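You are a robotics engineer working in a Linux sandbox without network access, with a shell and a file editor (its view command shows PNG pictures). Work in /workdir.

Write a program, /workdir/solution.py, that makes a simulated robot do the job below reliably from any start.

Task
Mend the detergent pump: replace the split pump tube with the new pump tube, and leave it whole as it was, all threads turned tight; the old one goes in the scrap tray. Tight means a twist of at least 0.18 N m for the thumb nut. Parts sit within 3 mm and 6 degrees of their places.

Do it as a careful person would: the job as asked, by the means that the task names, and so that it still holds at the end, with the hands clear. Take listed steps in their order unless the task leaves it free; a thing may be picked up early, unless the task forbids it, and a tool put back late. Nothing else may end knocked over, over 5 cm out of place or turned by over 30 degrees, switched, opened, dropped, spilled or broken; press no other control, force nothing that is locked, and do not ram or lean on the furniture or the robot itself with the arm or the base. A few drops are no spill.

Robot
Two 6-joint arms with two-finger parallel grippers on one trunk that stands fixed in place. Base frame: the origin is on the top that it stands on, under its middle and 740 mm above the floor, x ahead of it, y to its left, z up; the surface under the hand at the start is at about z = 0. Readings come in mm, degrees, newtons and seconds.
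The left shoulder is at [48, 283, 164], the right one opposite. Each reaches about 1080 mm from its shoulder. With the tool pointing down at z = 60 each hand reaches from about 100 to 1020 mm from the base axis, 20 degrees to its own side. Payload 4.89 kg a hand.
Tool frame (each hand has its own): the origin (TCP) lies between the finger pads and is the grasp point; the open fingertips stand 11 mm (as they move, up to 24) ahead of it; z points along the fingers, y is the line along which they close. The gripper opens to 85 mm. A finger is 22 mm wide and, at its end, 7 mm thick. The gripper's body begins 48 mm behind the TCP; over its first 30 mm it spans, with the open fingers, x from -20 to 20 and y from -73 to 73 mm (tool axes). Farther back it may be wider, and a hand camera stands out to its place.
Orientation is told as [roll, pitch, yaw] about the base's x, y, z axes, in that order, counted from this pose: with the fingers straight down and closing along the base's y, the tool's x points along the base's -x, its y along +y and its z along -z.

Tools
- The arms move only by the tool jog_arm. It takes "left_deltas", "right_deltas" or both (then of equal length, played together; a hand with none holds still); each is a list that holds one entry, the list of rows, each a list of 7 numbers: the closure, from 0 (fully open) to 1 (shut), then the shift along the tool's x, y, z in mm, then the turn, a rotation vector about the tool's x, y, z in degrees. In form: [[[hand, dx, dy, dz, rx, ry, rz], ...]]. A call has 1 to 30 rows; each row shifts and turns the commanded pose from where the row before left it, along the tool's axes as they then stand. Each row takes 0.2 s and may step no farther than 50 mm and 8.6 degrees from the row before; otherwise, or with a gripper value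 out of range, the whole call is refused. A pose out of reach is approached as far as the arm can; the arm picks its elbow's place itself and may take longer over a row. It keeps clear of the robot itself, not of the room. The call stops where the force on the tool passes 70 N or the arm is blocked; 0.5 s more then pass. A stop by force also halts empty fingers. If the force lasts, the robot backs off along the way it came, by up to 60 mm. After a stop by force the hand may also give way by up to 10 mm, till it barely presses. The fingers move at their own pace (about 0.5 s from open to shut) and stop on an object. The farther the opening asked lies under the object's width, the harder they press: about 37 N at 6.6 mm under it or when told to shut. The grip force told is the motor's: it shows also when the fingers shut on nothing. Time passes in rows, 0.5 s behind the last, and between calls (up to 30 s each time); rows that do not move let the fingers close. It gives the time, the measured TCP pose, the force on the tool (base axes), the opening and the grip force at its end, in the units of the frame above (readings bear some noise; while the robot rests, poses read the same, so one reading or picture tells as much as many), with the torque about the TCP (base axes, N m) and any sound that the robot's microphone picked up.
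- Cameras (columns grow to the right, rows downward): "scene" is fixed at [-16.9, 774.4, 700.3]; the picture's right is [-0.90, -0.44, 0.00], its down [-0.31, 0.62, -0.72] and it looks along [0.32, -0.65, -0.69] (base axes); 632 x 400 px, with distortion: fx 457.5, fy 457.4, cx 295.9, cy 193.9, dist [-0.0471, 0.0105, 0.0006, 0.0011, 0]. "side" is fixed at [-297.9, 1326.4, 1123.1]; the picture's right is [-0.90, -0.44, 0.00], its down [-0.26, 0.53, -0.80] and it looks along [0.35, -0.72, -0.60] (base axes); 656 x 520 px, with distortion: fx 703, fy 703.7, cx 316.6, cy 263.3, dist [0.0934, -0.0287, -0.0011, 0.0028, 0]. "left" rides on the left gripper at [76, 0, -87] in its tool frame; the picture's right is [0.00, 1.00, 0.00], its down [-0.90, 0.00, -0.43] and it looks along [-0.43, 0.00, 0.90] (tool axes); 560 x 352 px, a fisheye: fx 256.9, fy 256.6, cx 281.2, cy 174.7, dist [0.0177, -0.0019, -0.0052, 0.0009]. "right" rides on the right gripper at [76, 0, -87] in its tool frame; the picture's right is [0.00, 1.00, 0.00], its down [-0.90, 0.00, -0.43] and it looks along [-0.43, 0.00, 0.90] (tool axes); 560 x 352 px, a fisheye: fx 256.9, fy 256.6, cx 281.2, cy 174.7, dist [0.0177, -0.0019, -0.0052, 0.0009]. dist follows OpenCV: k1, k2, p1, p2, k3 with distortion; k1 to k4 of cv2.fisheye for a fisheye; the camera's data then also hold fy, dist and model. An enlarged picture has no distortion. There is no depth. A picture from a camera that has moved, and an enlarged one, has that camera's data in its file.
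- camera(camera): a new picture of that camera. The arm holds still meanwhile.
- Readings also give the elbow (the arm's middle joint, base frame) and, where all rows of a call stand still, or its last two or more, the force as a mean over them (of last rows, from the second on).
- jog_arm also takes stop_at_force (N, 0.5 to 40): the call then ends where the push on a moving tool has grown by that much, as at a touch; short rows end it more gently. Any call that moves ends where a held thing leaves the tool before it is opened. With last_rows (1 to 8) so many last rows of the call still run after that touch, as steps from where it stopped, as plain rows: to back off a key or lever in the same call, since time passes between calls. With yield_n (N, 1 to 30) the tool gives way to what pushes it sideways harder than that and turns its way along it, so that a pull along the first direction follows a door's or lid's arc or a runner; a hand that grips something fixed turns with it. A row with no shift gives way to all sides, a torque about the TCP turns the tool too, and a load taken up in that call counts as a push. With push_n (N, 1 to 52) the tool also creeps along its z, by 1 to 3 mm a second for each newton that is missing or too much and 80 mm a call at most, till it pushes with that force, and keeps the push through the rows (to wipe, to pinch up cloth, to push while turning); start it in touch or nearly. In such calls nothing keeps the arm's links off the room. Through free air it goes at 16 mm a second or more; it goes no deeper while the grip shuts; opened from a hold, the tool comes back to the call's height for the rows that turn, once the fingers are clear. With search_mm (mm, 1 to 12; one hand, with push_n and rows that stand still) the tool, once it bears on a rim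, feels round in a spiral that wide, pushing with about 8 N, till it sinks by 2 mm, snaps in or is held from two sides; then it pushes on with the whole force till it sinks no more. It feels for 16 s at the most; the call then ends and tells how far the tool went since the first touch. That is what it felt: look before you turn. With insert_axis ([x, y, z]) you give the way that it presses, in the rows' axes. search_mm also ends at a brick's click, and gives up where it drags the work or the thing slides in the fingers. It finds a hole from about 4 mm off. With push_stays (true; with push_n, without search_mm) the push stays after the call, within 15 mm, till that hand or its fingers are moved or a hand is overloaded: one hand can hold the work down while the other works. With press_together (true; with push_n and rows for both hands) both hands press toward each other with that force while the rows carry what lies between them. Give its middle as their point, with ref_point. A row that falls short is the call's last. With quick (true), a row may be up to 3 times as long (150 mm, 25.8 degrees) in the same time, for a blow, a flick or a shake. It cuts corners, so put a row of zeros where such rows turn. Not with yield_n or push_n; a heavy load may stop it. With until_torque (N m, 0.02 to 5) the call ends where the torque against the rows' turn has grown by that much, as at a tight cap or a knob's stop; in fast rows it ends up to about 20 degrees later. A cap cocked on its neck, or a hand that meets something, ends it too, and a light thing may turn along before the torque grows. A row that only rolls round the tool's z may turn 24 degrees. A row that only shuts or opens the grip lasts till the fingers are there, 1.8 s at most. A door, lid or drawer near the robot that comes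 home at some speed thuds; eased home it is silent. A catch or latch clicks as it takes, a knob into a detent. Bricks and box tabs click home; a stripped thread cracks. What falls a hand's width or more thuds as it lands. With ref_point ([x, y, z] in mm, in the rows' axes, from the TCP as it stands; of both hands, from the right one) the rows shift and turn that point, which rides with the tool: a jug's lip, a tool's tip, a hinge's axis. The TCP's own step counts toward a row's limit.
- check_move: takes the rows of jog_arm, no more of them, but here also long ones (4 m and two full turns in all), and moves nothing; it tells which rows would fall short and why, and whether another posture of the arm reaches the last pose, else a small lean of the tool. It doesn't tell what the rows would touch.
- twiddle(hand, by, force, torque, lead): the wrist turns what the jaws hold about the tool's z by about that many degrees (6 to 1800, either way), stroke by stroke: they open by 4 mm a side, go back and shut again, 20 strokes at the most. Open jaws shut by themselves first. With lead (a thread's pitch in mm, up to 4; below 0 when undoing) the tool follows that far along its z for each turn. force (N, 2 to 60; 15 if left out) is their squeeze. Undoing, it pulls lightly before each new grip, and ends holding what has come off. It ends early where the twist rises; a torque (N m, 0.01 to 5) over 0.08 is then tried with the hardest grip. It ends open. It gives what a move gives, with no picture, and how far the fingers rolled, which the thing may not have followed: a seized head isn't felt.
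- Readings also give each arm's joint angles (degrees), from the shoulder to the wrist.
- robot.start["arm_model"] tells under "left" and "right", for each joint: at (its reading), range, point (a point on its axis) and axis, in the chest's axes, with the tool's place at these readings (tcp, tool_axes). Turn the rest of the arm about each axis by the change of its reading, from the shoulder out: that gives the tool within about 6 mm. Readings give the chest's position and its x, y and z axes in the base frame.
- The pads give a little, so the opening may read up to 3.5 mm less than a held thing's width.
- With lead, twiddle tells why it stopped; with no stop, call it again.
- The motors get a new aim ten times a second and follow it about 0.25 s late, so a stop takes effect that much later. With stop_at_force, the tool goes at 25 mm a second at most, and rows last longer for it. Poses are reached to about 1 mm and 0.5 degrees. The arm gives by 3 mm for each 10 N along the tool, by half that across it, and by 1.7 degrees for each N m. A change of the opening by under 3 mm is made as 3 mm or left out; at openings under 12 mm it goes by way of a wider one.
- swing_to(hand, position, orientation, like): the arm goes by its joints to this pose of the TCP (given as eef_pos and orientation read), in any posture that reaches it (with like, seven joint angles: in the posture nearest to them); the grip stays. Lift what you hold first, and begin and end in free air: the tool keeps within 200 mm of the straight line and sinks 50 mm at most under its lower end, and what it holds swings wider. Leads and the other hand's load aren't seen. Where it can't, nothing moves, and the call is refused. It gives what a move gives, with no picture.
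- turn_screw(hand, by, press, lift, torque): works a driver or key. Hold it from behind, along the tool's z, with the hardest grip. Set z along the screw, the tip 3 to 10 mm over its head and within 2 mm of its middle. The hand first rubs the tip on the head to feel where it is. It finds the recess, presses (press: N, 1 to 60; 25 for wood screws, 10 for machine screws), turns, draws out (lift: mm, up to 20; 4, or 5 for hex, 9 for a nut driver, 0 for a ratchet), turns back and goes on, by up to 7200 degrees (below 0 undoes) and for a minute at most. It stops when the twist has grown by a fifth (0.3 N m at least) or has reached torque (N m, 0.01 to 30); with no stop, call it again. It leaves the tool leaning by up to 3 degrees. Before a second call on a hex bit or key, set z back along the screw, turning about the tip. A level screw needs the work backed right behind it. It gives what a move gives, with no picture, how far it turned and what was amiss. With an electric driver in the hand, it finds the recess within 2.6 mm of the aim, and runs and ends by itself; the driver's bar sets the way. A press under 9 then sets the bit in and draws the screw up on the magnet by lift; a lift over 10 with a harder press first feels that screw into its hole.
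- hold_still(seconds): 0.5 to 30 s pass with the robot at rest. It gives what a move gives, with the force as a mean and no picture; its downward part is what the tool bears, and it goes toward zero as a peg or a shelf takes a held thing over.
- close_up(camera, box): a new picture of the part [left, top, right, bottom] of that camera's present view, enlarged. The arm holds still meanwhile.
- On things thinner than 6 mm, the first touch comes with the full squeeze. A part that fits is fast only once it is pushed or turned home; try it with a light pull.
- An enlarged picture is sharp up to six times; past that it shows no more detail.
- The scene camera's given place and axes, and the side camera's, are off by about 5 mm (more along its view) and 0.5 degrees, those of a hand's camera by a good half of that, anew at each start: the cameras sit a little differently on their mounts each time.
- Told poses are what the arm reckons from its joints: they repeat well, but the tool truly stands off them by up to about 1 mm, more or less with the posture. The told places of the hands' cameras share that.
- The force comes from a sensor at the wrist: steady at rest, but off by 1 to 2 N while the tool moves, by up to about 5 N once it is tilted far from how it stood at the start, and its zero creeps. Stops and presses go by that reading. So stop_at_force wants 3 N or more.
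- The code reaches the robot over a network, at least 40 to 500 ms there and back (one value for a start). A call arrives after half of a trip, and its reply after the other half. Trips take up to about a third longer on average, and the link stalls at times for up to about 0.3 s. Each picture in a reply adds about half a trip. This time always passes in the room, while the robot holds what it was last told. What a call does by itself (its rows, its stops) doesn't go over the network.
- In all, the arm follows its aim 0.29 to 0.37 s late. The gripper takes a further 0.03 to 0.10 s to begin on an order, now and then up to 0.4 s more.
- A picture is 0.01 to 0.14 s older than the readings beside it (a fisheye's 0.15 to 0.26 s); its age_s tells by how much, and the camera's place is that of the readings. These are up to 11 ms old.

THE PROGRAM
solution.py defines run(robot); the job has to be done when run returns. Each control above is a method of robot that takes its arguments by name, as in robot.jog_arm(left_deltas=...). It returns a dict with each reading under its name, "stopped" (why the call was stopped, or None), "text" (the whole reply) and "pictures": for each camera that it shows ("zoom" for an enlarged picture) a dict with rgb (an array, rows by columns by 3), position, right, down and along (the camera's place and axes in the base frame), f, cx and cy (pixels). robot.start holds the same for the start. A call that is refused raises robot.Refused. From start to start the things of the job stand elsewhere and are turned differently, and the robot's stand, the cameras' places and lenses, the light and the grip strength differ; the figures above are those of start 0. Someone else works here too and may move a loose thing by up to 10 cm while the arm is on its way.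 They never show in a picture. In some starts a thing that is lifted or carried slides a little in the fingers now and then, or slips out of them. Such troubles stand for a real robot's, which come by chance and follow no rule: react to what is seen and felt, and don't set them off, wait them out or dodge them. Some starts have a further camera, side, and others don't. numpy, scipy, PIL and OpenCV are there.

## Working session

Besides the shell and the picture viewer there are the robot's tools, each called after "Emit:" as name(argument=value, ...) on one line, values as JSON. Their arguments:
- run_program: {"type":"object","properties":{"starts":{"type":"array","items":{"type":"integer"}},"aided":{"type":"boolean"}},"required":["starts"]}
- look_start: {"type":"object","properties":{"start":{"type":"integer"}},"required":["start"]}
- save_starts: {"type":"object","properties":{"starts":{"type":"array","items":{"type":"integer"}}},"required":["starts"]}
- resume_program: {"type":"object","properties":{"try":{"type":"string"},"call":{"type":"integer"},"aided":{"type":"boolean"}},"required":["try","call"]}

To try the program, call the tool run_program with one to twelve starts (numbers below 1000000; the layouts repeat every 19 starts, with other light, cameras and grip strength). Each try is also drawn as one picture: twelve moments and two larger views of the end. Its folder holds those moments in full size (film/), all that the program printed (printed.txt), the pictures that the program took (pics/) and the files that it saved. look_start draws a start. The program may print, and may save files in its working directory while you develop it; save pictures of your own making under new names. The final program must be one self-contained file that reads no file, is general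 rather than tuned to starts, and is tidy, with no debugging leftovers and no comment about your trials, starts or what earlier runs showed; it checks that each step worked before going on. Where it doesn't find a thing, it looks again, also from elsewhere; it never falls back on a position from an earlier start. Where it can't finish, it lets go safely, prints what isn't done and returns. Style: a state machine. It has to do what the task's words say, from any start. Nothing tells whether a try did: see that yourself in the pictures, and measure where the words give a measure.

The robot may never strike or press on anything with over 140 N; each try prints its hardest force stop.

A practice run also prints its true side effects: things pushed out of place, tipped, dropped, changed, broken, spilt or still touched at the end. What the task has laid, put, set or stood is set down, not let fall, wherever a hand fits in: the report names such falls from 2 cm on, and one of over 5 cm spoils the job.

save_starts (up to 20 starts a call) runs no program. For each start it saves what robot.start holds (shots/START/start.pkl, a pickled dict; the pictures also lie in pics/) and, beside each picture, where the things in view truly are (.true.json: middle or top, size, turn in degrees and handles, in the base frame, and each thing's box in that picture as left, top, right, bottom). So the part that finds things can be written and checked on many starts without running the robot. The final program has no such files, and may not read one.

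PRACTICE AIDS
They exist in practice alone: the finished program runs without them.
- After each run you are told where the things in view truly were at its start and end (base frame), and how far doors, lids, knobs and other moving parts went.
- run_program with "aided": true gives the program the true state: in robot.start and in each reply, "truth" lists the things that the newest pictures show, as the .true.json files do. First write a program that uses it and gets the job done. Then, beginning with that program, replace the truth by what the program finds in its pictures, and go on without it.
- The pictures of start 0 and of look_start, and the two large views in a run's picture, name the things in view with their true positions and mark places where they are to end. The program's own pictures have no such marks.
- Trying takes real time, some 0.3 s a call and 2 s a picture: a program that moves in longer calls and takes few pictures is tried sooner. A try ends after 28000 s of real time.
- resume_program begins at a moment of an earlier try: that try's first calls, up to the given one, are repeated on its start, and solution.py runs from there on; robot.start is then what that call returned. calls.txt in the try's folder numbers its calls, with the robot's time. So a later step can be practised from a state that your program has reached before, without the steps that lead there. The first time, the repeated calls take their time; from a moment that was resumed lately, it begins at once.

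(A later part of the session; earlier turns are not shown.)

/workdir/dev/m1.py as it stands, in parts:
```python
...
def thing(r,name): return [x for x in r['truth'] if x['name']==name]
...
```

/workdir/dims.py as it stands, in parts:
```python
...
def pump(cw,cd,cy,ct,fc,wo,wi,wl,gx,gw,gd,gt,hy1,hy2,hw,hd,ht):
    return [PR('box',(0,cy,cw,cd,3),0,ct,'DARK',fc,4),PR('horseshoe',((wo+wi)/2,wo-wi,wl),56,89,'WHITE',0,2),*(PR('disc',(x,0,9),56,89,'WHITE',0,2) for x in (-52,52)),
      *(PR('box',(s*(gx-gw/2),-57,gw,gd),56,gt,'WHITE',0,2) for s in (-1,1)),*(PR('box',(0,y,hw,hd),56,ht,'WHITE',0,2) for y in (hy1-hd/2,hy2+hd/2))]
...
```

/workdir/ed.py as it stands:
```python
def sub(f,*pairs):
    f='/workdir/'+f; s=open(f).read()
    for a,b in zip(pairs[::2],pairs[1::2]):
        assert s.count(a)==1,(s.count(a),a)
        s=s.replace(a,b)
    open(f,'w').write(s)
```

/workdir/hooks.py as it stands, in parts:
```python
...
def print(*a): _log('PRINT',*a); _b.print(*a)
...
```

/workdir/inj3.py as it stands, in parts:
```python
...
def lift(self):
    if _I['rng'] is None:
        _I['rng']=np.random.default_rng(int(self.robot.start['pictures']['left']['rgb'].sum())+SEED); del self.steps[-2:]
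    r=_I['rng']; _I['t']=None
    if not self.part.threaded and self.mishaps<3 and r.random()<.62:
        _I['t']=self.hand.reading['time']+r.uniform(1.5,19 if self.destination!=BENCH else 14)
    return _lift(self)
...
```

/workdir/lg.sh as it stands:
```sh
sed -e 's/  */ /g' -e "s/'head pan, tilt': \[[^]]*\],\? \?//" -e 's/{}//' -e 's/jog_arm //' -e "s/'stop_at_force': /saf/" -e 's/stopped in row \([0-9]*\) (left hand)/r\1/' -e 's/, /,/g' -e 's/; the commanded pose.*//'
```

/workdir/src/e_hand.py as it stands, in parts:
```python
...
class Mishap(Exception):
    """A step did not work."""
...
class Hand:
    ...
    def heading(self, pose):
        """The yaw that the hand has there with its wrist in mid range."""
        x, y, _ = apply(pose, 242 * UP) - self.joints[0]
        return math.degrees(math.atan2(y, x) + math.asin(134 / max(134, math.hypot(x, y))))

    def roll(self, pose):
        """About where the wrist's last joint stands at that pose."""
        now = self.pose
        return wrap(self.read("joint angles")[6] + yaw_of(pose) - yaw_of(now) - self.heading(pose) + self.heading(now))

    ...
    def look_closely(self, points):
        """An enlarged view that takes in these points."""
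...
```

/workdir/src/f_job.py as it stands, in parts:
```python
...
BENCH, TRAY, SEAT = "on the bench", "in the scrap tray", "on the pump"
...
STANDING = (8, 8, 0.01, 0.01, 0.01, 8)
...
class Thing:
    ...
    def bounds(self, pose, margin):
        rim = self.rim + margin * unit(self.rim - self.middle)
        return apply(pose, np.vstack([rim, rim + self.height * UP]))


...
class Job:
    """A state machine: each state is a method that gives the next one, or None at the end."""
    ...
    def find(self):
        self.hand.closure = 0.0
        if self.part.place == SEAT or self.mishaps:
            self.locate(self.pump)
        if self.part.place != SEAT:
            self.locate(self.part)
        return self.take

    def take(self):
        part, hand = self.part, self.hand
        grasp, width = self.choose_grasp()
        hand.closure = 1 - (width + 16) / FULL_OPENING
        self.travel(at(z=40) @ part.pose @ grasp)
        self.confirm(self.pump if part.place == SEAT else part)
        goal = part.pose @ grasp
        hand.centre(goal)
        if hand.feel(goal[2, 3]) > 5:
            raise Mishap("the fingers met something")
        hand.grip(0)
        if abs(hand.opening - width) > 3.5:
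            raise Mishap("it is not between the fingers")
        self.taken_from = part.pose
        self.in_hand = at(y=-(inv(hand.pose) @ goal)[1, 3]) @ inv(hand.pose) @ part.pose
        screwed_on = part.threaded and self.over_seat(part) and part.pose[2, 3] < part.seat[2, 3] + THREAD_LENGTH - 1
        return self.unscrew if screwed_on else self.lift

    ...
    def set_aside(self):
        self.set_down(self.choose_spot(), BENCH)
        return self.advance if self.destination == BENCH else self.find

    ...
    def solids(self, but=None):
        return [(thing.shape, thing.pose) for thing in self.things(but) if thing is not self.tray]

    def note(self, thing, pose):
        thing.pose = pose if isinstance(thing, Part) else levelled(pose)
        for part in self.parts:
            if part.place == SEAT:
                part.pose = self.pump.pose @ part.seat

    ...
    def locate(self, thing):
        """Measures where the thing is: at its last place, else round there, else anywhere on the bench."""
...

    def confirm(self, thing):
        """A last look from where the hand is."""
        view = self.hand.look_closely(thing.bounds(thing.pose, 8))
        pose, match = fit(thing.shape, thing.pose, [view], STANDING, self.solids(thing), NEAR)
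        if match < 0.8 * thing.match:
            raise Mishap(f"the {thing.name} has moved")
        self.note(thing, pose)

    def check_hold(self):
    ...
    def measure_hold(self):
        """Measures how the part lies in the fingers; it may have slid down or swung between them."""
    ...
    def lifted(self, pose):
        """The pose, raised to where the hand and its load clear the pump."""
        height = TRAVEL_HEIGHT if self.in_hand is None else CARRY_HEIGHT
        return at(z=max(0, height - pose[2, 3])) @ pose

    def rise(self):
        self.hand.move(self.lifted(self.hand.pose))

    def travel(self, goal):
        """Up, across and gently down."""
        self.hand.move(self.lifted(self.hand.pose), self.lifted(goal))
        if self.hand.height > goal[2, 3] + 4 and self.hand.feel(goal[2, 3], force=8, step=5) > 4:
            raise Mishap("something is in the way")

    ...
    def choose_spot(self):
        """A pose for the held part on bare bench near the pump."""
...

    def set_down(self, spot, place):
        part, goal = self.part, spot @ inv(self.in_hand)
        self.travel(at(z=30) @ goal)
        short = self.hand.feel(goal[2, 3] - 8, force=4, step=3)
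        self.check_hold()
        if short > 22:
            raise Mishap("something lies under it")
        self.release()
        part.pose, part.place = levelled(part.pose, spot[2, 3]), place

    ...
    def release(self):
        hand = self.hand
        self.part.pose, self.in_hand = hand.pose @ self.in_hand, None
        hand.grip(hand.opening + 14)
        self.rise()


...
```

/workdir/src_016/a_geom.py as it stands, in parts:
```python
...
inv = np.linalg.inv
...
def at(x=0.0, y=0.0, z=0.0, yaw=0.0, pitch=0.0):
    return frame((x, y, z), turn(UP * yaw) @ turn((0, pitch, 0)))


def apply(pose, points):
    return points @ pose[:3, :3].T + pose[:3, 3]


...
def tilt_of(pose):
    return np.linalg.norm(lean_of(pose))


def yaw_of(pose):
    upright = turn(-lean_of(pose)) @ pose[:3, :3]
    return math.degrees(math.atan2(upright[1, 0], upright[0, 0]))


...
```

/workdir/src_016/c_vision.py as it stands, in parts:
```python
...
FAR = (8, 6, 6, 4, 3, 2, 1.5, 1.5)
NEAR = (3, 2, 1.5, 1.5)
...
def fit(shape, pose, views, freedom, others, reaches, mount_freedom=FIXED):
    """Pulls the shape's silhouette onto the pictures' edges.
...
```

```bash
cd /workdir && python3 - <<'E'
from ed import sub
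sub('src/f_job.py','''        self.confirm(self.pump if part.place == SEAT else part)
''','''        if not self.still_there(self.pump if part.place == SEAT else part):
            raise Mishap("it has moved")
''','''        part, hand = self.part, self.hand
        self.locate(self.pump)
        self.measure_hold()
        seat = self.pump.pose @ part.seat
        if part.threaded:
            seat = at(*seat[:3, 3], hand.heading(seat) + yaw_of(self.in_hand))
        goal = seat @ inv(self.in_hand)
''','''        part = self.part
        self.travel(self.lifted(self.seating_pose()))
        if not self.still_there(self.pump):
            self.locate(self.pump)
        self.measure_hold()
        goal = self.seating_pose()
''','''    def confirm(self, thing):
        """A last look from where the hand is."""
        view = self.hand.look_closely(thing.bounds(thing.pose, 8))
        pose, match = fit(thing.shape, thing.pose, [view], STANDING, self.solids(thing), NEAR)
        if match < 0.8 * thing.match:
            raise Mishap(f"the {thing.name} has moved")
        self.note(thing, pose)
''','''    def still_there(self, thing):
        """Measures the thing's place anew from where the hand is."""
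        view = self.hand.look_closely(thing.bounds(thing.pose, 8))
        pose, match = fit(thing.shape, thing.pose, [view], STANDING, self.solids(thing), FAR)
        if match < 0.8 * thing.match:
            return False
        self.note(thing, pose)
        return True
''','''    def set_down(self, spot, place):''','''    def seating_pose(self):
        """The hand's pose that puts the held part into its seat; a nut may be turned any way."""
        seat = self.pump.pose @ self.part.seat
        if self.part.threaded:
            seat = at(*seat[:3, 3], self.hand.heading(seat) + yaw_of(self.in_hand))
        return seat @ inv(self.in_hand)

    def set_down(self, spot, place):''')
E
python3 build.py
```

```text
UNUSED LOCAL search {'score'}
longest line 122
1051 lines
```

Emit:
run_program(starts=[57,58,59,60,61,62,63,64,65,66,67,68], aided=true)

```text
start 57: the program ran to its end; ended at 1359 s after 455 calls; force stops 0; side effects: none; picture: runs/019_start57/film.png
truly, at the start (base frame, mm): pump body middle [334.0, 22.0, 53.0], turned -40.0 degrees; new pump tube middle [286.0, 444.0, 22.0], turned 59.0 degrees; pump rotor middle [344.0, 34.0, 73.0], turned -40.0 degrees; pump cover middle [344.0, 34.0, 100.0], turned -40.0 degrees; thumb nut middle [304.0, 67.0, 103.0], turned -40.0 degrees; thumb nut middle [384.0, 0.0, 103.0], turned -40.0 degrees; split pump tube middle [329.0, 16.0, 74.0], turned -40.0 degrees; scrap top [326.0, -208.0, 4.0], turned -83.0 degrees; pump leaflet middle [599.0, 114.0, 133.0], turned -92.0 degrees; scrap tray middle [326.0, -208.0, 15.0], turned -83.0 degrees; spares board middle [329.0, 355.0, 4.0], turned -82.0 degrees
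truly, at the end (base frame, mm): pump body middle [332.0, 27.0, 53.0], turned -39.0 degrees; new pump tube middle [327.0, 20.0, 74.0], turned -39.0 degrees; pump rotor middle [342.0, 39.0, 73.0], turned -39.0 degrees; pump cover middle [342.0, 38.0, 100.0], turned -39.0 degrees; thumb nut middle [301.0, 71.0, 103.0], turned -54.0 degrees; thumb nut middle [382.0, 6.0, 103.0], turned -39.0 degrees; split pump tube middle [318.0, -210.0, 20.0], turned -84.0 degrees; scrap top [326.0, -208.0, 4.0], turned -83.0 degrees; pump leaflet middle [599.0, 114.0, 133.0], turned -92.0 degrees; spares board middle [329.0, 355.0, 4.0], turned -82.0 degrees; scrap tray middle [326.0, -208.0, 15.0], turned -83.0 degrees
Trouble in take (cover): it has moved

start 58: the program ran to its end; ended at 1316 s after 420 calls; force stops 0; side effects: none; picture: runs/019_start58/film.png
truly, at the start (base frame, mm): pump body middle [340.0, 33.0, 53.0], turned -117.0 degrees; new pump tube middle [320.0, 354.0, 24.0], turned 104.0 degrees; pump rotor middle [354.0, 26.0, 73.0], turned -117.0 degrees; pump cover middle [354.0, 26.0, 100.0], turned -117.0 degrees; thumb nut middle [377.0, 73.0, 103.0], turned -117.0 degrees; thumb nut middle [330.0, -20.0, 103.0], turned -117.0 degrees; split pump tube middle [333.0, 37.0, 74.0], turned -117.0 degrees; scrap top [384.0, -215.0, 4.0], turned -75.0 degrees; pump leaflet middle [593.0, 178.0, 133.0], turned -84.0 degrees; scrap tray middle [384.0, -215.0, 15.0], turned -75.0 degrees
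truly, at the end (base frame, mm): pump body middle [337.0, 36.0, 53.0], turned -115.0 degrees; new pump tube middle [330.0, 39.0, 74.0], turned -115.0 degrees; pump rotor middle [350.0, 29.0, 73.0], turned -115.0 degrees; pump cover middle [351.0, 29.0, 100.0], turned -115.0 degrees; thumb nut middle [373.0, 77.0, 103.0], turned -88.0 degrees; thumb nut middle [329.0, -17.0, 103.0], turned -170.0 degrees; split pump tube middle [375.0, -215.0, 20.0], turned -75.0 degrees; scrap top [384.0, -215.0, 4.0], turned -75.0 degrees; pump leaflet middle [593.0, 178.0, 133.0], turned -84.0 degrees; spares board middle [322.0, 329.0, 4.0], turned -81.0 degrees; scrap tray middle [384.0, -215.0, 15.0], turned -75.0 degrees
Trouble in take (new tube): it has moved

start 59: the program ran to its end; ended at 1318 s after 394 calls; force stops 0; side effects: none; picture: runs/019_start59/film.png
truly, at the start (base frame, mm): pump body middle [328.0, 63.0, 53.0], turned -96.0 degrees; new pump tube middle [315.0, 391.0, 24.0], turned -5.0 degrees; pump rotor middle [343.0, 61.0, 73.0], turned -96.0 degrees; pump cover middle [343.0, 61.0, 100.0], turned -96.0 degrees; thumb nut middle [348.0, 113.0, 103.0], turned -96.0 degrees; thumb nut middle [338.0, 9.0, 103.0], turned -96.0 degrees; split pump tube middle [320.0, 63.0, 74.0], turned -96.0 degrees; scrap top [343.0, -217.0, 4.0], turned -97.0 degrees; pump leaflet middle [575.0, 73.0, 133.0], turned -89.0 degrees; spares board middle [340.0, 341.0, 4.0], turned -86.0 degrees; scrap tray middle [343.0, -217.0, 15.0], turned -97.0 degrees
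truly, at the end (base frame, mm): pump body middle [326.0, 64.0, 53.0], turned -95.0 degrees; new pump tube middle [318.0, 65.0, 74.0], turned -95.0 degrees; pump rotor middle [341.0, 63.0, 73.0], turned -95.0 degrees; pump cover middle [342.0, 62.0, 100.0], turned -95.0 degrees; thumb nut middle [345.0, 115.0, 103.0], turned -29.0 degrees; thumb nut middle [336.0, 11.0, 103.0], turned -159.0 degrees; split pump tube middle [335.0, -217.0, 20.0], turned -96.0 degrees; scrap top [343.0, -217.0, 4.0], turned -97.0 degrees; pump leaflet middle [575.0, 73.0, 133.0], turned -89.0 degrees; spares board middle [340.0, 341.0, 4.0], turned -86.0 degrees; scrap tray middle [343.0, -217.0, 15.0], turned -97.0 degrees

start 60: the program ran to its end; ended at 1221 s after 375 calls; force stops 0; side effects: none; picture: runs/019_start60/film.png
truly, at the start (base frame, mm): pump body middle [235.0, 147.0, 53.0], turned -139.0 degrees; new pump tube middle [324.0, 357.0, 24.0], turned 142.0 degrees; pump rotor middle [245.0, 136.0, 73.0], turned -139.0 degrees; pump cover middle [245.0, 136.0, 100.0], turned -139.0 degrees; thumb nut middle [284.0, 170.0, 103.0], turned -139.0 degrees; thumb nut middle [206.0, 102.0, 103.0], turned -139.0 degrees; split pump tube middle [230.0, 154.0, 74.0], turned -139.0 degrees; scrap top [322.0, -148.0, 4.0], turned -112.0 degrees; pump leaflet middle [574.0, 9.0, 133.0], turned -92.0 degrees; scrap tray middle [322.0, -148.0, 15.0], turned -112.0 degrees; spares board middle [320.0, 346.0, 4.0], turned -91.0 degrees
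truly, at the end (base frame, mm): pump body middle [233.0, 151.0, 53.0], turned -138.0 degrees; new pump tube middle [228.0, 157.0, 74.0], turned -138.0 degrees; pump rotor middle [243.0, 140.0, 73.0], turned -138.0 degrees; pump cover middle [243.0, 139.0, 100.0], turned -138.0 degrees; thumb nut middle [282.0, 175.0, 103.0], turned -149.0 degrees; thumb nut middle [205.0, 105.0, 103.0], turned 61.0 degrees; split pump tube middle [329.0, -150.0, 20.0], turned 69.0 degrees; scrap top [322.0, -148.0, 4.0], turned -112.0 degrees; pump leaflet middle [574.0, 9.0, 133.0], turned -92.0 degrees; scrap tray middle [322.0, -148.0, 15.0], turned -112.0 degrees; spares board middle [320.0, 346.0, 4.0], turned -91.0 degrees

start 61: the program ran to its end; ended at 1303 s after 402 calls; force stops 0; side effects: none; picture: runs/019_start61/film.png
truly, at the start (base frame, mm): pump body middle [359.0, -92.0, 53.0], turned -123.0 degrees; new pump tube middle [281.0, 304.0, 24.0], turned -162.0 degrees; pump rotor middle [372.0, -100.0, 73.0], turned -123.0 degrees; pump cover middle [372.0, -100.0, 100.0], turned -123.0 degrees; thumb nut middle [400.0, -56.0, 103.0], turned -123.0 degrees; thumb nut middle [344.0, -143.0, 103.0], turned -123.0 degrees; split pump tube middle [352.0, -87.0, 74.0], turned -123.0 degrees; scrap top [315.0, -281.0, 4.0], turned -93.0 degrees; pump leaflet middle [583.0, -42.0, 133.0], turned -93.0 degrees; spares board middle [329.0, 253.0, 4.0], turned -90.0 degrees; scrap tray middle [315.0, -281.0, 15.0], turned -93.0 degrees
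truly, at the end (base frame, mm): pump body middle [358.0, -90.0, 53.0], turned -123.0 degrees; new pump tube middle [351.0, -85.0, 74.0], turned -123.0 degrees; pump rotor middle [371.0, -98.0, 73.0], turned -123.0 degrees; pump cover middle [372.0, -98.0, 100.0], turned -122.0 degrees; thumb nut middle [399.0, -54.0, 103.0], turned -130.0 degrees; thumb nut middle [343.0, -142.0, 103.0], turned -116.0 degrees; split pump tube middle [307.0, -280.0, 20.0], turned -93.0 degrees; scrap top [315.0, -281.0, 4.0], turned -93.0 degrees; spares board middle [329.0, 253.0, 4.0], turned -90.0 degrees; pump leaflet middle [583.0, -42.0, 133.0], turned -93.0 degrees

start 62: the program ran to its end; ended at 1343 s after 471 calls; force stops 0; side effects: none; picture: runs/019_start62/film.png
truly, at the start (base frame, mm): pump body middle [319.0, -7.0, 53.0], turned -96.0 degrees; new pump tube middle [270.0, 354.0, 24.0], turned 176.0 degrees; pump rotor middle [334.0, -9.0, 73.0], turned -96.0 degrees; pump cover middle [334.0, -9.0, 100.0], turned -96.0 degrees; thumb nut middle [340.0, 43.0, 103.0], turned -96.0 degrees; thumb nut middle [329.0, -60.0, 103.0], turned -96.0 degrees; split pump tube middle [311.0, -6.0, 74.0], turned -96.0 degrees; scrap top [340.0, -188.0, 4.0], turned -85.0 degrees; pump leaflet middle [585.0, 34.0, 133.0], turned -83.0 degrees; scrap tray middle [340.0, -188.0, 15.0], turned -85.0 degrees; spares board middle [339.0, 390.0, 4.0], turned -84.0 degrees
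truly, at the end (base frame, mm): pump body middle [317.0, -7.0, 53.0], turned -95.0 degrees; new pump tube middle [309.0, -6.0, 74.0], turned -95.0 degrees; pump rotor middle [332.0, -8.0, 73.0], turned -95.0 degrees; pump cover middle [332.0, -9.0, 100.0], turned -94.0 degrees; thumb nut middle [336.0, 44.0, 103.0], turned -88.0 degrees; thumb nut middle [328.0, -60.0, 103.0], turned -145.0 degrees; split pump tube middle [331.0, -188.0, 20.0], turned -85.0 degrees; scrap top [340.0, -188.0, 4.0], turned -85.0 degrees; pump leaflet middle [585.0, 34.0, 133.0], turned -83.0 degrees; scrap tray middle [340.0, -188.0, 15.0], turned -85.0 degrees; spares board middle [339.0, 390.0, 4.0], turned -84.0 degrees
Trouble in set_aside (second thumb nut): it slipped out of the fingers
Trouble in carry (cover): it slipped out of the fingers

start 63: the program ran to its end; ended at 1295 s after 400 calls; force stops 0; side effects: none; picture: runs/019_start63/film.png
truly, at the start (base frame, mm): pump body middle [329.0, 114.0, 53.0], turned -100.0 degrees; new pump tube middle [211.0, 372.0, 24.0], turned -132.0 degrees; pump rotor middle [344.0, 112.0, 73.0], turned -100.0 degrees; pump cover middle [344.0, 112.0, 100.0], turned -100.0 degrees; thumb nut middle [353.0, 163.0, 103.0], turned -100.0 degrees; thumb nut middle [335.0, 60.0, 103.0], turned -100.0 degrees; split pump tube middle [321.0, 116.0, 74.0], turned -100.0 degrees; scrap top [299.0, -241.0, 4.0], turned -80.0 degrees; pump leaflet middle [527.0, 61.0, 133.0], turned -91.0 degrees; spares board middle [273.0, 323.0, 4.0], turned -80.0 degrees; scrap tray middle [299.0, -241.0, 15.0], turned -80.0 degrees
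truly, at the end (base frame, mm): pump body middle [326.0, 116.0, 53.0], turned -99.0 degrees; new pump tube middle [318.0, 117.0, 74.0], turned -99.0 degrees; pump rotor middle [340.0, 114.0, 73.0], turned -99.0 degrees; pump cover middle [341.0, 114.0, 100.0], turned -99.0 degrees; thumb nut middle [348.0, 166.0, 103.0], turned -111.0 degrees; thumb nut middle [333.0, 63.0, 103.0], turned -131.0 degrees; split pump tube middle [292.0, -241.0, 20.0], turned -80.0 degrees; scrap top [299.0, -241.0, 4.0], turned -80.0 degrees; pump leaflet middle [527.0, 61.0, 133.0], turned -91.0 degrees; spares board middle [273.0, 323.0, 4.0], turned -80.0 degrees

start 64: the program ran to its end; ended at 1284 s after 404 calls; force stops 0; side effects: none; picture: runs/019_start64/film.png
truly, at the start (base frame, mm): pump body middle [261.0, 111.0, 53.0], turned -90.0 degrees; new pump tube middle [230.0, 361.0, 24.0], turned -119.0 degrees; pump rotor middle [276.0, 111.0, 73.0], turned -90.0 degrees; pump cover middle [276.0, 111.0, 100.0], turned -90.0 degrees; thumb nut middle [276.0, 163.0, 103.0], turned -90.0 degrees; thumb nut middle [276.0, 59.0, 103.0], turned -90.0 degrees; split pump tube middle [252.0, 111.0, 74.0], turned -90.0 degrees; scrap top [334.0, -213.0, 4.0], turned -116.0 degrees; pump leaflet middle [608.0, 70.0, 133.0], turned -90.0 degrees; spares board middle [332.0, 361.0, 4.0], turned -93.0 degrees; scrap tray middle [334.0, -213.0, 15.0], turned -116.0 degrees
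truly, at the end (base frame, mm): pump body middle [254.0, 112.0, 53.0], turned -93.0 degrees; new pump tube middle [245.0, 112.0, 74.0], turned -93.0 degrees; pump rotor middle [269.0, 111.0, 73.0], turned -93.0 degrees; pump cover middle [269.0, 110.0, 100.0], turned -93.0 degrees; thumb nut middle [271.0, 163.0, 103.0], turned -122.0 degrees; thumb nut middle [267.0, 59.0, 103.0], turned -24.0 degrees; split pump tube middle [329.0, -208.0, 20.0], turned -116.0 degrees; scrap top [334.0, -213.0, 4.0], turned -116.0 degrees; pump leaflet middle [608.0, 70.0, 133.0], turned -90.0 degrees; spares board middle [332.0, 361.0, 4.0], turned -93.0 degrees; scrap tray middle [334.0, -213.0, 15.0], turned -116.0 degrees

start 65: the program ran to its end; ended at 794 s after 316 calls; force stops 0; side effects: dp worn was dropped, not set down; picture: runs/019_start65/film.png
truly, at the start (base frame, mm): pump body middle [357.0, 39.0, 53.0], turned -113.0 degrees; new pump tube middle [288.0, 363.0, 24.0], turned -97.0 degrees; pump rotor middle [370.0, 34.0, 73.0], turned -113.0 degrees; pump cover middle [370.0, 34.0, 100.0], turned -113.0 degrees; thumb nut middle [390.0, 82.0, 103.0], turned -113.0 degrees; thumb nut middle [350.0, -14.0, 103.0], turned -113.0 degrees; split pump tube middle [349.0, 43.0, 74.0], turned -113.0 degrees; scrap top [320.0, -231.0, 4.0], turned -94.0 degrees; pump leaflet middle [590.0, 59.0, 133.0], turned -90.0 degrees; scrap tray middle [320.0, -231.0, 15.0], turned -94.0 degrees; spares board middle [330.0, 381.0, 4.0], turned -88.0 degrees
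truly, at the end (base frame, mm): pump body middle [355.0, 41.0, 53.0], turned -113.0 degrees; new pump tube middle [288.0, 363.0, 24.0], turned -97.0 degrees; pump rotor middle [225.0, -62.0, 15.0], turned -151.0 degrees; pump cover middle [182.0, 110.0, 11.0], turned -135.0 degrees; thumb nut middle [286.0, -99.0, 9.0], turned -147.0 degrees; thumb nut middle [389.0, 187.0, 9.0], turned -57.0 degrees; split pump tube middle [337.0, -203.0, 13.0], turned 84.0 degrees; scrap top [320.0, -230.0, 4.0], turned -94.0 degrees; pump leaflet middle [590.0, 59.0, 133.0], turned -90.0 degrees; spares board middle [330.0, 381.0, 4.0], turned -88.0 degrees
Trouble in discard (split tube): it slipped out of the fingers
Trouble in take (split tube): it is not between the fingers
Trouble in take (split tube): it is not between the fingers
Trouble in take (split tube): it is not between the fingers
Trouble in take (split tube): it is not between the fingers
Trouble in take (split tube): it is not between the fingers
Trouble in take (split tube): it is not between the fingers
Trouble in take (split tube): it is not between the fingers
Not done: putting the split tube in the scrap tray.
Not done: putting the new tube on the pump.
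Not done: putting the rotor on the pump.
Not done: putting the cover on the pump.
Not done: putting the first thumb nut on the pump.
Not done: putting the second thumb nut on the pump.

start 66: the program ran to its end; ended at 1381 s after 409 calls; force stops 0; side effects: none; picture: runs/019_start66/film.png
truly, at the start (base frame, mm): pump body middle [261.0, 145.0, 53.0], turned -97.0 degrees; new pump tube middle [239.0, 437.0, 24.0], turned -42.0 degrees; pump rotor middle [276.0, 143.0, 73.0], turned -97.0 degrees; pump cover middle [276.0, 143.0, 100.0], turned -97.0 degrees; thumb nut middle [282.0, 195.0, 103.0], turned -97.0 degrees; thumb nut middle [270.0, 91.0, 103.0], turned -97.0 degrees; split pump tube middle [253.0, 146.0, 74.0], turned -97.0 degrees; scrap top [324.0, -144.0, 4.0], turned -81.0 degrees; pump leaflet middle [597.0, 204.0, 133.0], turned -87.0 degrees; spares board middle [322.0, 370.0, 4.0], turned -101.0 degrees; scrap tray middle [324.0, -144.0, 15.0], turned -81.0 degrees
truly, at the end (base frame, mm): pump body middle [257.0, 147.0, 53.0], turned -96.0 degrees; new pump tube middle [249.0, 148.0, 74.0], turned -96.0 degrees; pump rotor middle [272.0, 145.0, 73.0], turned -95.0 degrees; pump cover middle [272.0, 144.0, 100.0], turned -96.0 degrees; thumb nut middle [278.0, 197.0, 103.0], turned -19.0 degrees; thumb nut middle [267.0, 94.0, 103.0], turned -130.0 degrees; split pump tube middle [315.0, -144.0, 20.0], turned -81.0 degrees; scrap top [324.0, -144.0, 4.0], turned -81.0 degrees; pump leaflet middle [597.0, 204.0, 133.0], turned -87.0 degrees; scrap tray middle [324.0, -144.0, 15.0], turned -81.0 degrees; spares board middle [322.0, 370.0, 4.0], turned -101.0 degrees

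start 67: the program ran to its end; ended at 1245 s after 400 calls; force stops 0; side effects: none; picture: runs/019_start67/film.png
truly, at the start (base frame, mm): pump body middle [258.0, -43.0, 53.0], turned -62.0 degrees; new pump tube middle [284.0, 341.0, 24.0], turned 65.0 degrees; pump rotor middle [271.0, -36.0, 73.0], turned -62.0 degrees; pump cover middle [271.0, -36.0, 100.0], turned -62.0 degrees; thumb nut middle [247.0, 10.0, 103.0], turned -62.0 degrees; thumb nut middle [295.0, -83.0, 103.0], turned -62.0 degrees; split pump tube middle [250.0, -47.0, 74.0], turned -62.0 degrees; scrap top [316.0, -272.0, 4.0], turned -61.0 degrees; pump leaflet middle [613.0, 48.0, 133.0], turned -87.0 degrees; scrap tray middle [316.0, -272.0, 15.0], turned -61.0 degrees
truly, at the end (base frame, mm): pump body middle [255.0, -42.0, 53.0], turned -62.0 degrees; new pump tube middle [248.0, -46.0, 74.0], turned -62.0 degrees; pump rotor middle [268.0, -35.0, 73.0], turned -62.0 degrees; pump cover middle [268.0, -35.0, 100.0], turned -62.0 degrees; thumb nut middle [244.0, 11.0, 103.0], turned -33.0 degrees; thumb nut middle [293.0, -80.0, 103.0], turned -72.0 degrees; split pump tube middle [309.0, -275.0, 20.0], turned -61.0 degrees; scrap top [316.0, -272.0, 4.0], turned -61.0 degrees; pump leaflet middle [613.0, 48.0, 133.0], turned -87.0 degrees; spares board middle [335.0, 341.0, 4.0], turned -80.0 degrees

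start 68: the program ran to its end; ended at 1357 s after 430 calls; force stops 0; side effects: none; picture: runs/019_start68/film.png
truly, at the start (base frame, mm): pump body middle [359.0, 1.0, 53.0], turned -113.0 degrees; new pump tube middle [276.0, 406.0, 24.0], turned -112.0 degrees; pump rotor middle [373.0, -4.0, 73.0], turned -113.0 degrees; pump cover middle [373.0, -4.0, 100.0], turned -113.0 degrees; thumb nut middle [393.0, 44.0, 103.0], turned -113.0 degrees; thumb nut middle [353.0, -53.0, 103.0], turned -113.0 degrees; split pump tube middle [351.0, 5.0, 74.0], turned -113.0 degrees; scrap top [319.0, -229.0, 4.0], turned -118.0 degrees; pump leaflet middle [581.0, 14.0, 133.0], turned -83.0 degrees; scrap tray middle [319.0, -229.0, 15.0], turned -118.0 degrees; spares board middle [330.0, 381.0, 4.0], turned -93.0 degrees
truly, at the end (base frame, mm): pump body middle [356.0, 4.0, 53.0], turned -112.0 degrees; new pump tube middle [348.0, 6.0, 74.0], turned -112.0 degrees; pump rotor middle [370.0, -2.0, 73.0], turned -112.0 degrees; pump cover middle [369.0, -3.0, 100.0], turned -112.0 degrees; thumb nut middle [390.0, 46.0, 103.0], turned -122.0 degrees; thumb nut middle [351.0, -50.0, 103.0], turned -81.0 degrees; split pump tube middle [312.0, -225.0, 20.0], turned -118.0 degrees; scrap top [319.0, -229.0, 4.0], turned -118.0 degrees; pump leaflet middle [581.0, 14.0, 133.0], turned -83.0 degrees; spares board middle [330.0, 381.0, 4.0], turned -93.0 degrees
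Trouble in take (first thumb nut): it has moved
```

```bash
cd /workdir; f=runs/019_start65/log.txt; n=$(grep -n "Trouble in discard" $f | cut -d: -f1); sed -n "$((n-14)),$((n+2))p" $f | grep -v HELD | sh lg.sh | cut -c1-200; grep "FIT tube" $f | tail -1 | cut -c1-200; for k in 20 21 24 25 26 31 33; do echo -n "== $k: "; grep "INJECT drop \(cover\|rotor on the bench\|new\)" runs/018_start$k/log.txt | sed 's/[][]/ /g' | awk '{printf "%s/%s z%d (%d,%d); ",$3,($0~/bench/)?"B":"P",$(NF-3),$(NF-5),$(NF-4)}'; echo; done; grep -B1 "Trouble" runs/019_start62/log.txt | sh lg.sh | cut -c1-170
```

```text
 #139 {saf6} t 548.5 [318.0,56.9,101.1] [-0.2,0.1,-113.1] F [-0.4,-0.1,-0.2] M [0.03,-0.07,0.0] w 27.9 0.1 J6 -76.0 
 #140 t 549.5 [318.0,56.9,101.1] [-0.2,0.1,-113.1] F [-0.7,-0.1,-0.4] M [0.0,-0.1,-0.01] w 12.0 39.7 J6 -76.0 
STATE lift split tube real 915
 #141 {saf9} t 552.3 [318.1,56.9,138.8] [-0.2,0.1,-113.1] F [-0.4,-0.1,-1.4] M [0.0,-0.06,-0.02] w 12.0 40.0 J6 -76.0 
STATE carry split tube real 919
 #142 t 553.7 [318.4,56.8,180.0] [-0.3,0.1,-113.1] F [-0.5,-0.4,-1.4] M [0.04,-0.06,-0.04] w 12.3 39.5 J6 -76.0 
 #144 close_up {'camera': 'left','box': [242,94,460,313]}
STATE discard split tube real 923
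 #145 t 557.1 [337.3,-266.4,181.1] [0.1,-0.3,-57.6] F [0.1,0.4,-0.9] M [-0.07,0.01,-0.01] w 0.0 31.7 J6 0.0 STOP r13: the held thing left the tool
PRINT Trouble in discard (split tube): it slipped out of the fingers
STATE recover split tube real 928
 #146 t 558.2 [337.3,-266.3,181.1] [0.1,-0.3,-57.6] F [-0.2,0.4,-0.8] M [-0.07,-0.02,-0.01] w 8.1 0.1 J6 0.0 
 FIT tube STANDING [306] q 0.76 [ 362.3 -205.1   10.4  -95.3    1.3   16.2] moved [ 0.1  0.1 -0.   0.2 -0.   0. ] ERR [  48.7   -4.5   14.9 -179.3] tilt 163
== 20: cover/B z149 (352,27); rotor/B z75 (328,194); rotor/B z4 (328,195); rotor/B z139 (328,194); new/P z155 (396,59); cover/P z89 (352,26); cover/P z140 (353,25); cover/P z149 (353,27); 
== 21: rotor/B z137 (342,-82); rotor/B z138 (390,-107); new/P z135 (316,414); new/P z89 (168,0); cover/P z167 (349,47); 
== 24: cover/B z149 (167,140); cover/B z138 (155,117); cover/B z148 (155,117); rotor/B z70 (169,8); rotor/B z129 (169,4); rotor/B z138 (170,6); new/P z103 (333,-8); new/P z103 (333,-7); 
== 25: cover/B z149 (237,39); cover/B z24 (157,-16); cover/B z3 (157,-14); rotor/B z63 (180,139); rotor/B z18 (179,137); rotor/B z-1 (179,137); new/P z149 (378,146); 
== 26: cover/B z148 (273,111); cover/B z149 (326,534); cover/B z30 (328,536); new/P z116 (273,110); cover/P z120 (273,110); cover/P z120 (273,110); cover/P z168 (280,94); 
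== 31: cover/B z30 (349,206); cover/B z129 (349,207); cover/B z117 (350,206); new/P z129 (154,-76); new/P z142 (229,-32); 
== 33: cover/B z118 (282,174); cover/B z-1 (284,175); rotor/B z69 (400,60); new/P z138 (288,386); new/P z137 (236,289); new/P z131 (269,-17); 
 #69 t 461.6 [294.2,131.4,180.1] [0.4,0.5,-18.3] F [0.1,0.0,0.3] M [-0.01,0.02,-0.01] w 0.0 25.9 J6 11.7 STOP r19: the held thing left the tool
PRINT Trouble in set_aside (second thumb nut): it slipped out of the fingers
--
 #306 t 809.8 [155.5,120.1,179.6] [-0.1,-0.1,-44.8] F [0.6,0.3,0.1] M [-0.04,0.09,0.02] w 0.0 24.3 J6 2.3 STOP r6: the held thing left the tool
PRINT Trouble in carry (cover): it slipped out of the fingers
```

View /workdir/runs/019_start65/film.png

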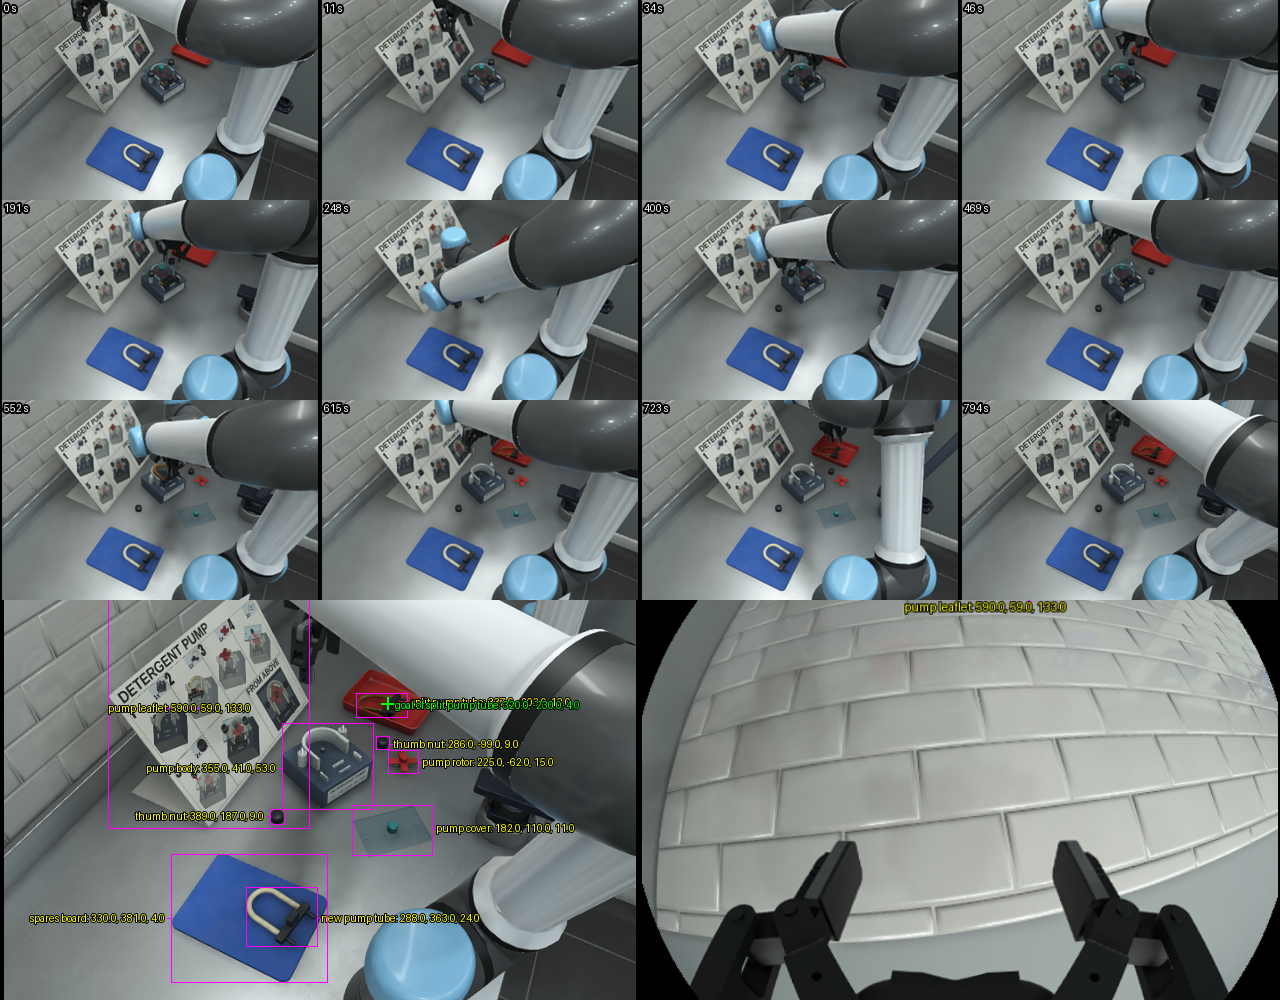

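```bash
cd /workdir && cat > x3.py <<'E'
_L=[(334,22),(340,33),(328,63),(235,147),(359,-92),(319,-7),(329,114),(261,111),(357,39),(261,145),(258,-43),(359,1)]
_V=[(60,0,0),(90,0,0),(105,0,0),(120,0,0),(135,0,0),(150,0,0),(150,0,1),(150,0,2),(135,1,0),(135,1,2),(135,1,1),(180,0,2)]
def _calibrate(self,_c=Job.calibrate):
    _c(self); self.steps=[(self.new_tube,BENCH)]; self.part,self.destination=self.steps[0]
    k=int(np.argmin([np.linalg.norm(apply(self.pump.pose,self.pump.middle)[:2]-l) for l in _L])); h,tray,again=_V[k]
    print('VARIANT height',h,'tray',tray,'again',again)
    def get():
        self.find(); self.take(); self.lift(); self.rise(); self.measure_hold()
    get()
    if tilt_of(self.in_hand)>15: self.set_aside(); get()
    self.locate(self.tray)
    spots=[self.choose_spot(),min([self.tray.pose @ at(z=4, yaw=yaw) @ at(*-self.part.middle) for yaw in (0, 180)],key=lambda spot: abs(self.hand.roll(spot @ inv(self.in_hand))))]
    self.travel(at(z=h)@spots[tray]@inv(self.in_hand)); self.release(); self.part.pose=spots[tray]
    if again:
        get(); self.set_down(spots[tray if again==1 else 1-tray],BENCH)
    self.steps=[]
    return None
Job.calibrate=_calibrate
E
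python3 build.py x3.py
```

```text
UNUSED LOCAL search {'score'}
longest line 122
1070 lines
```

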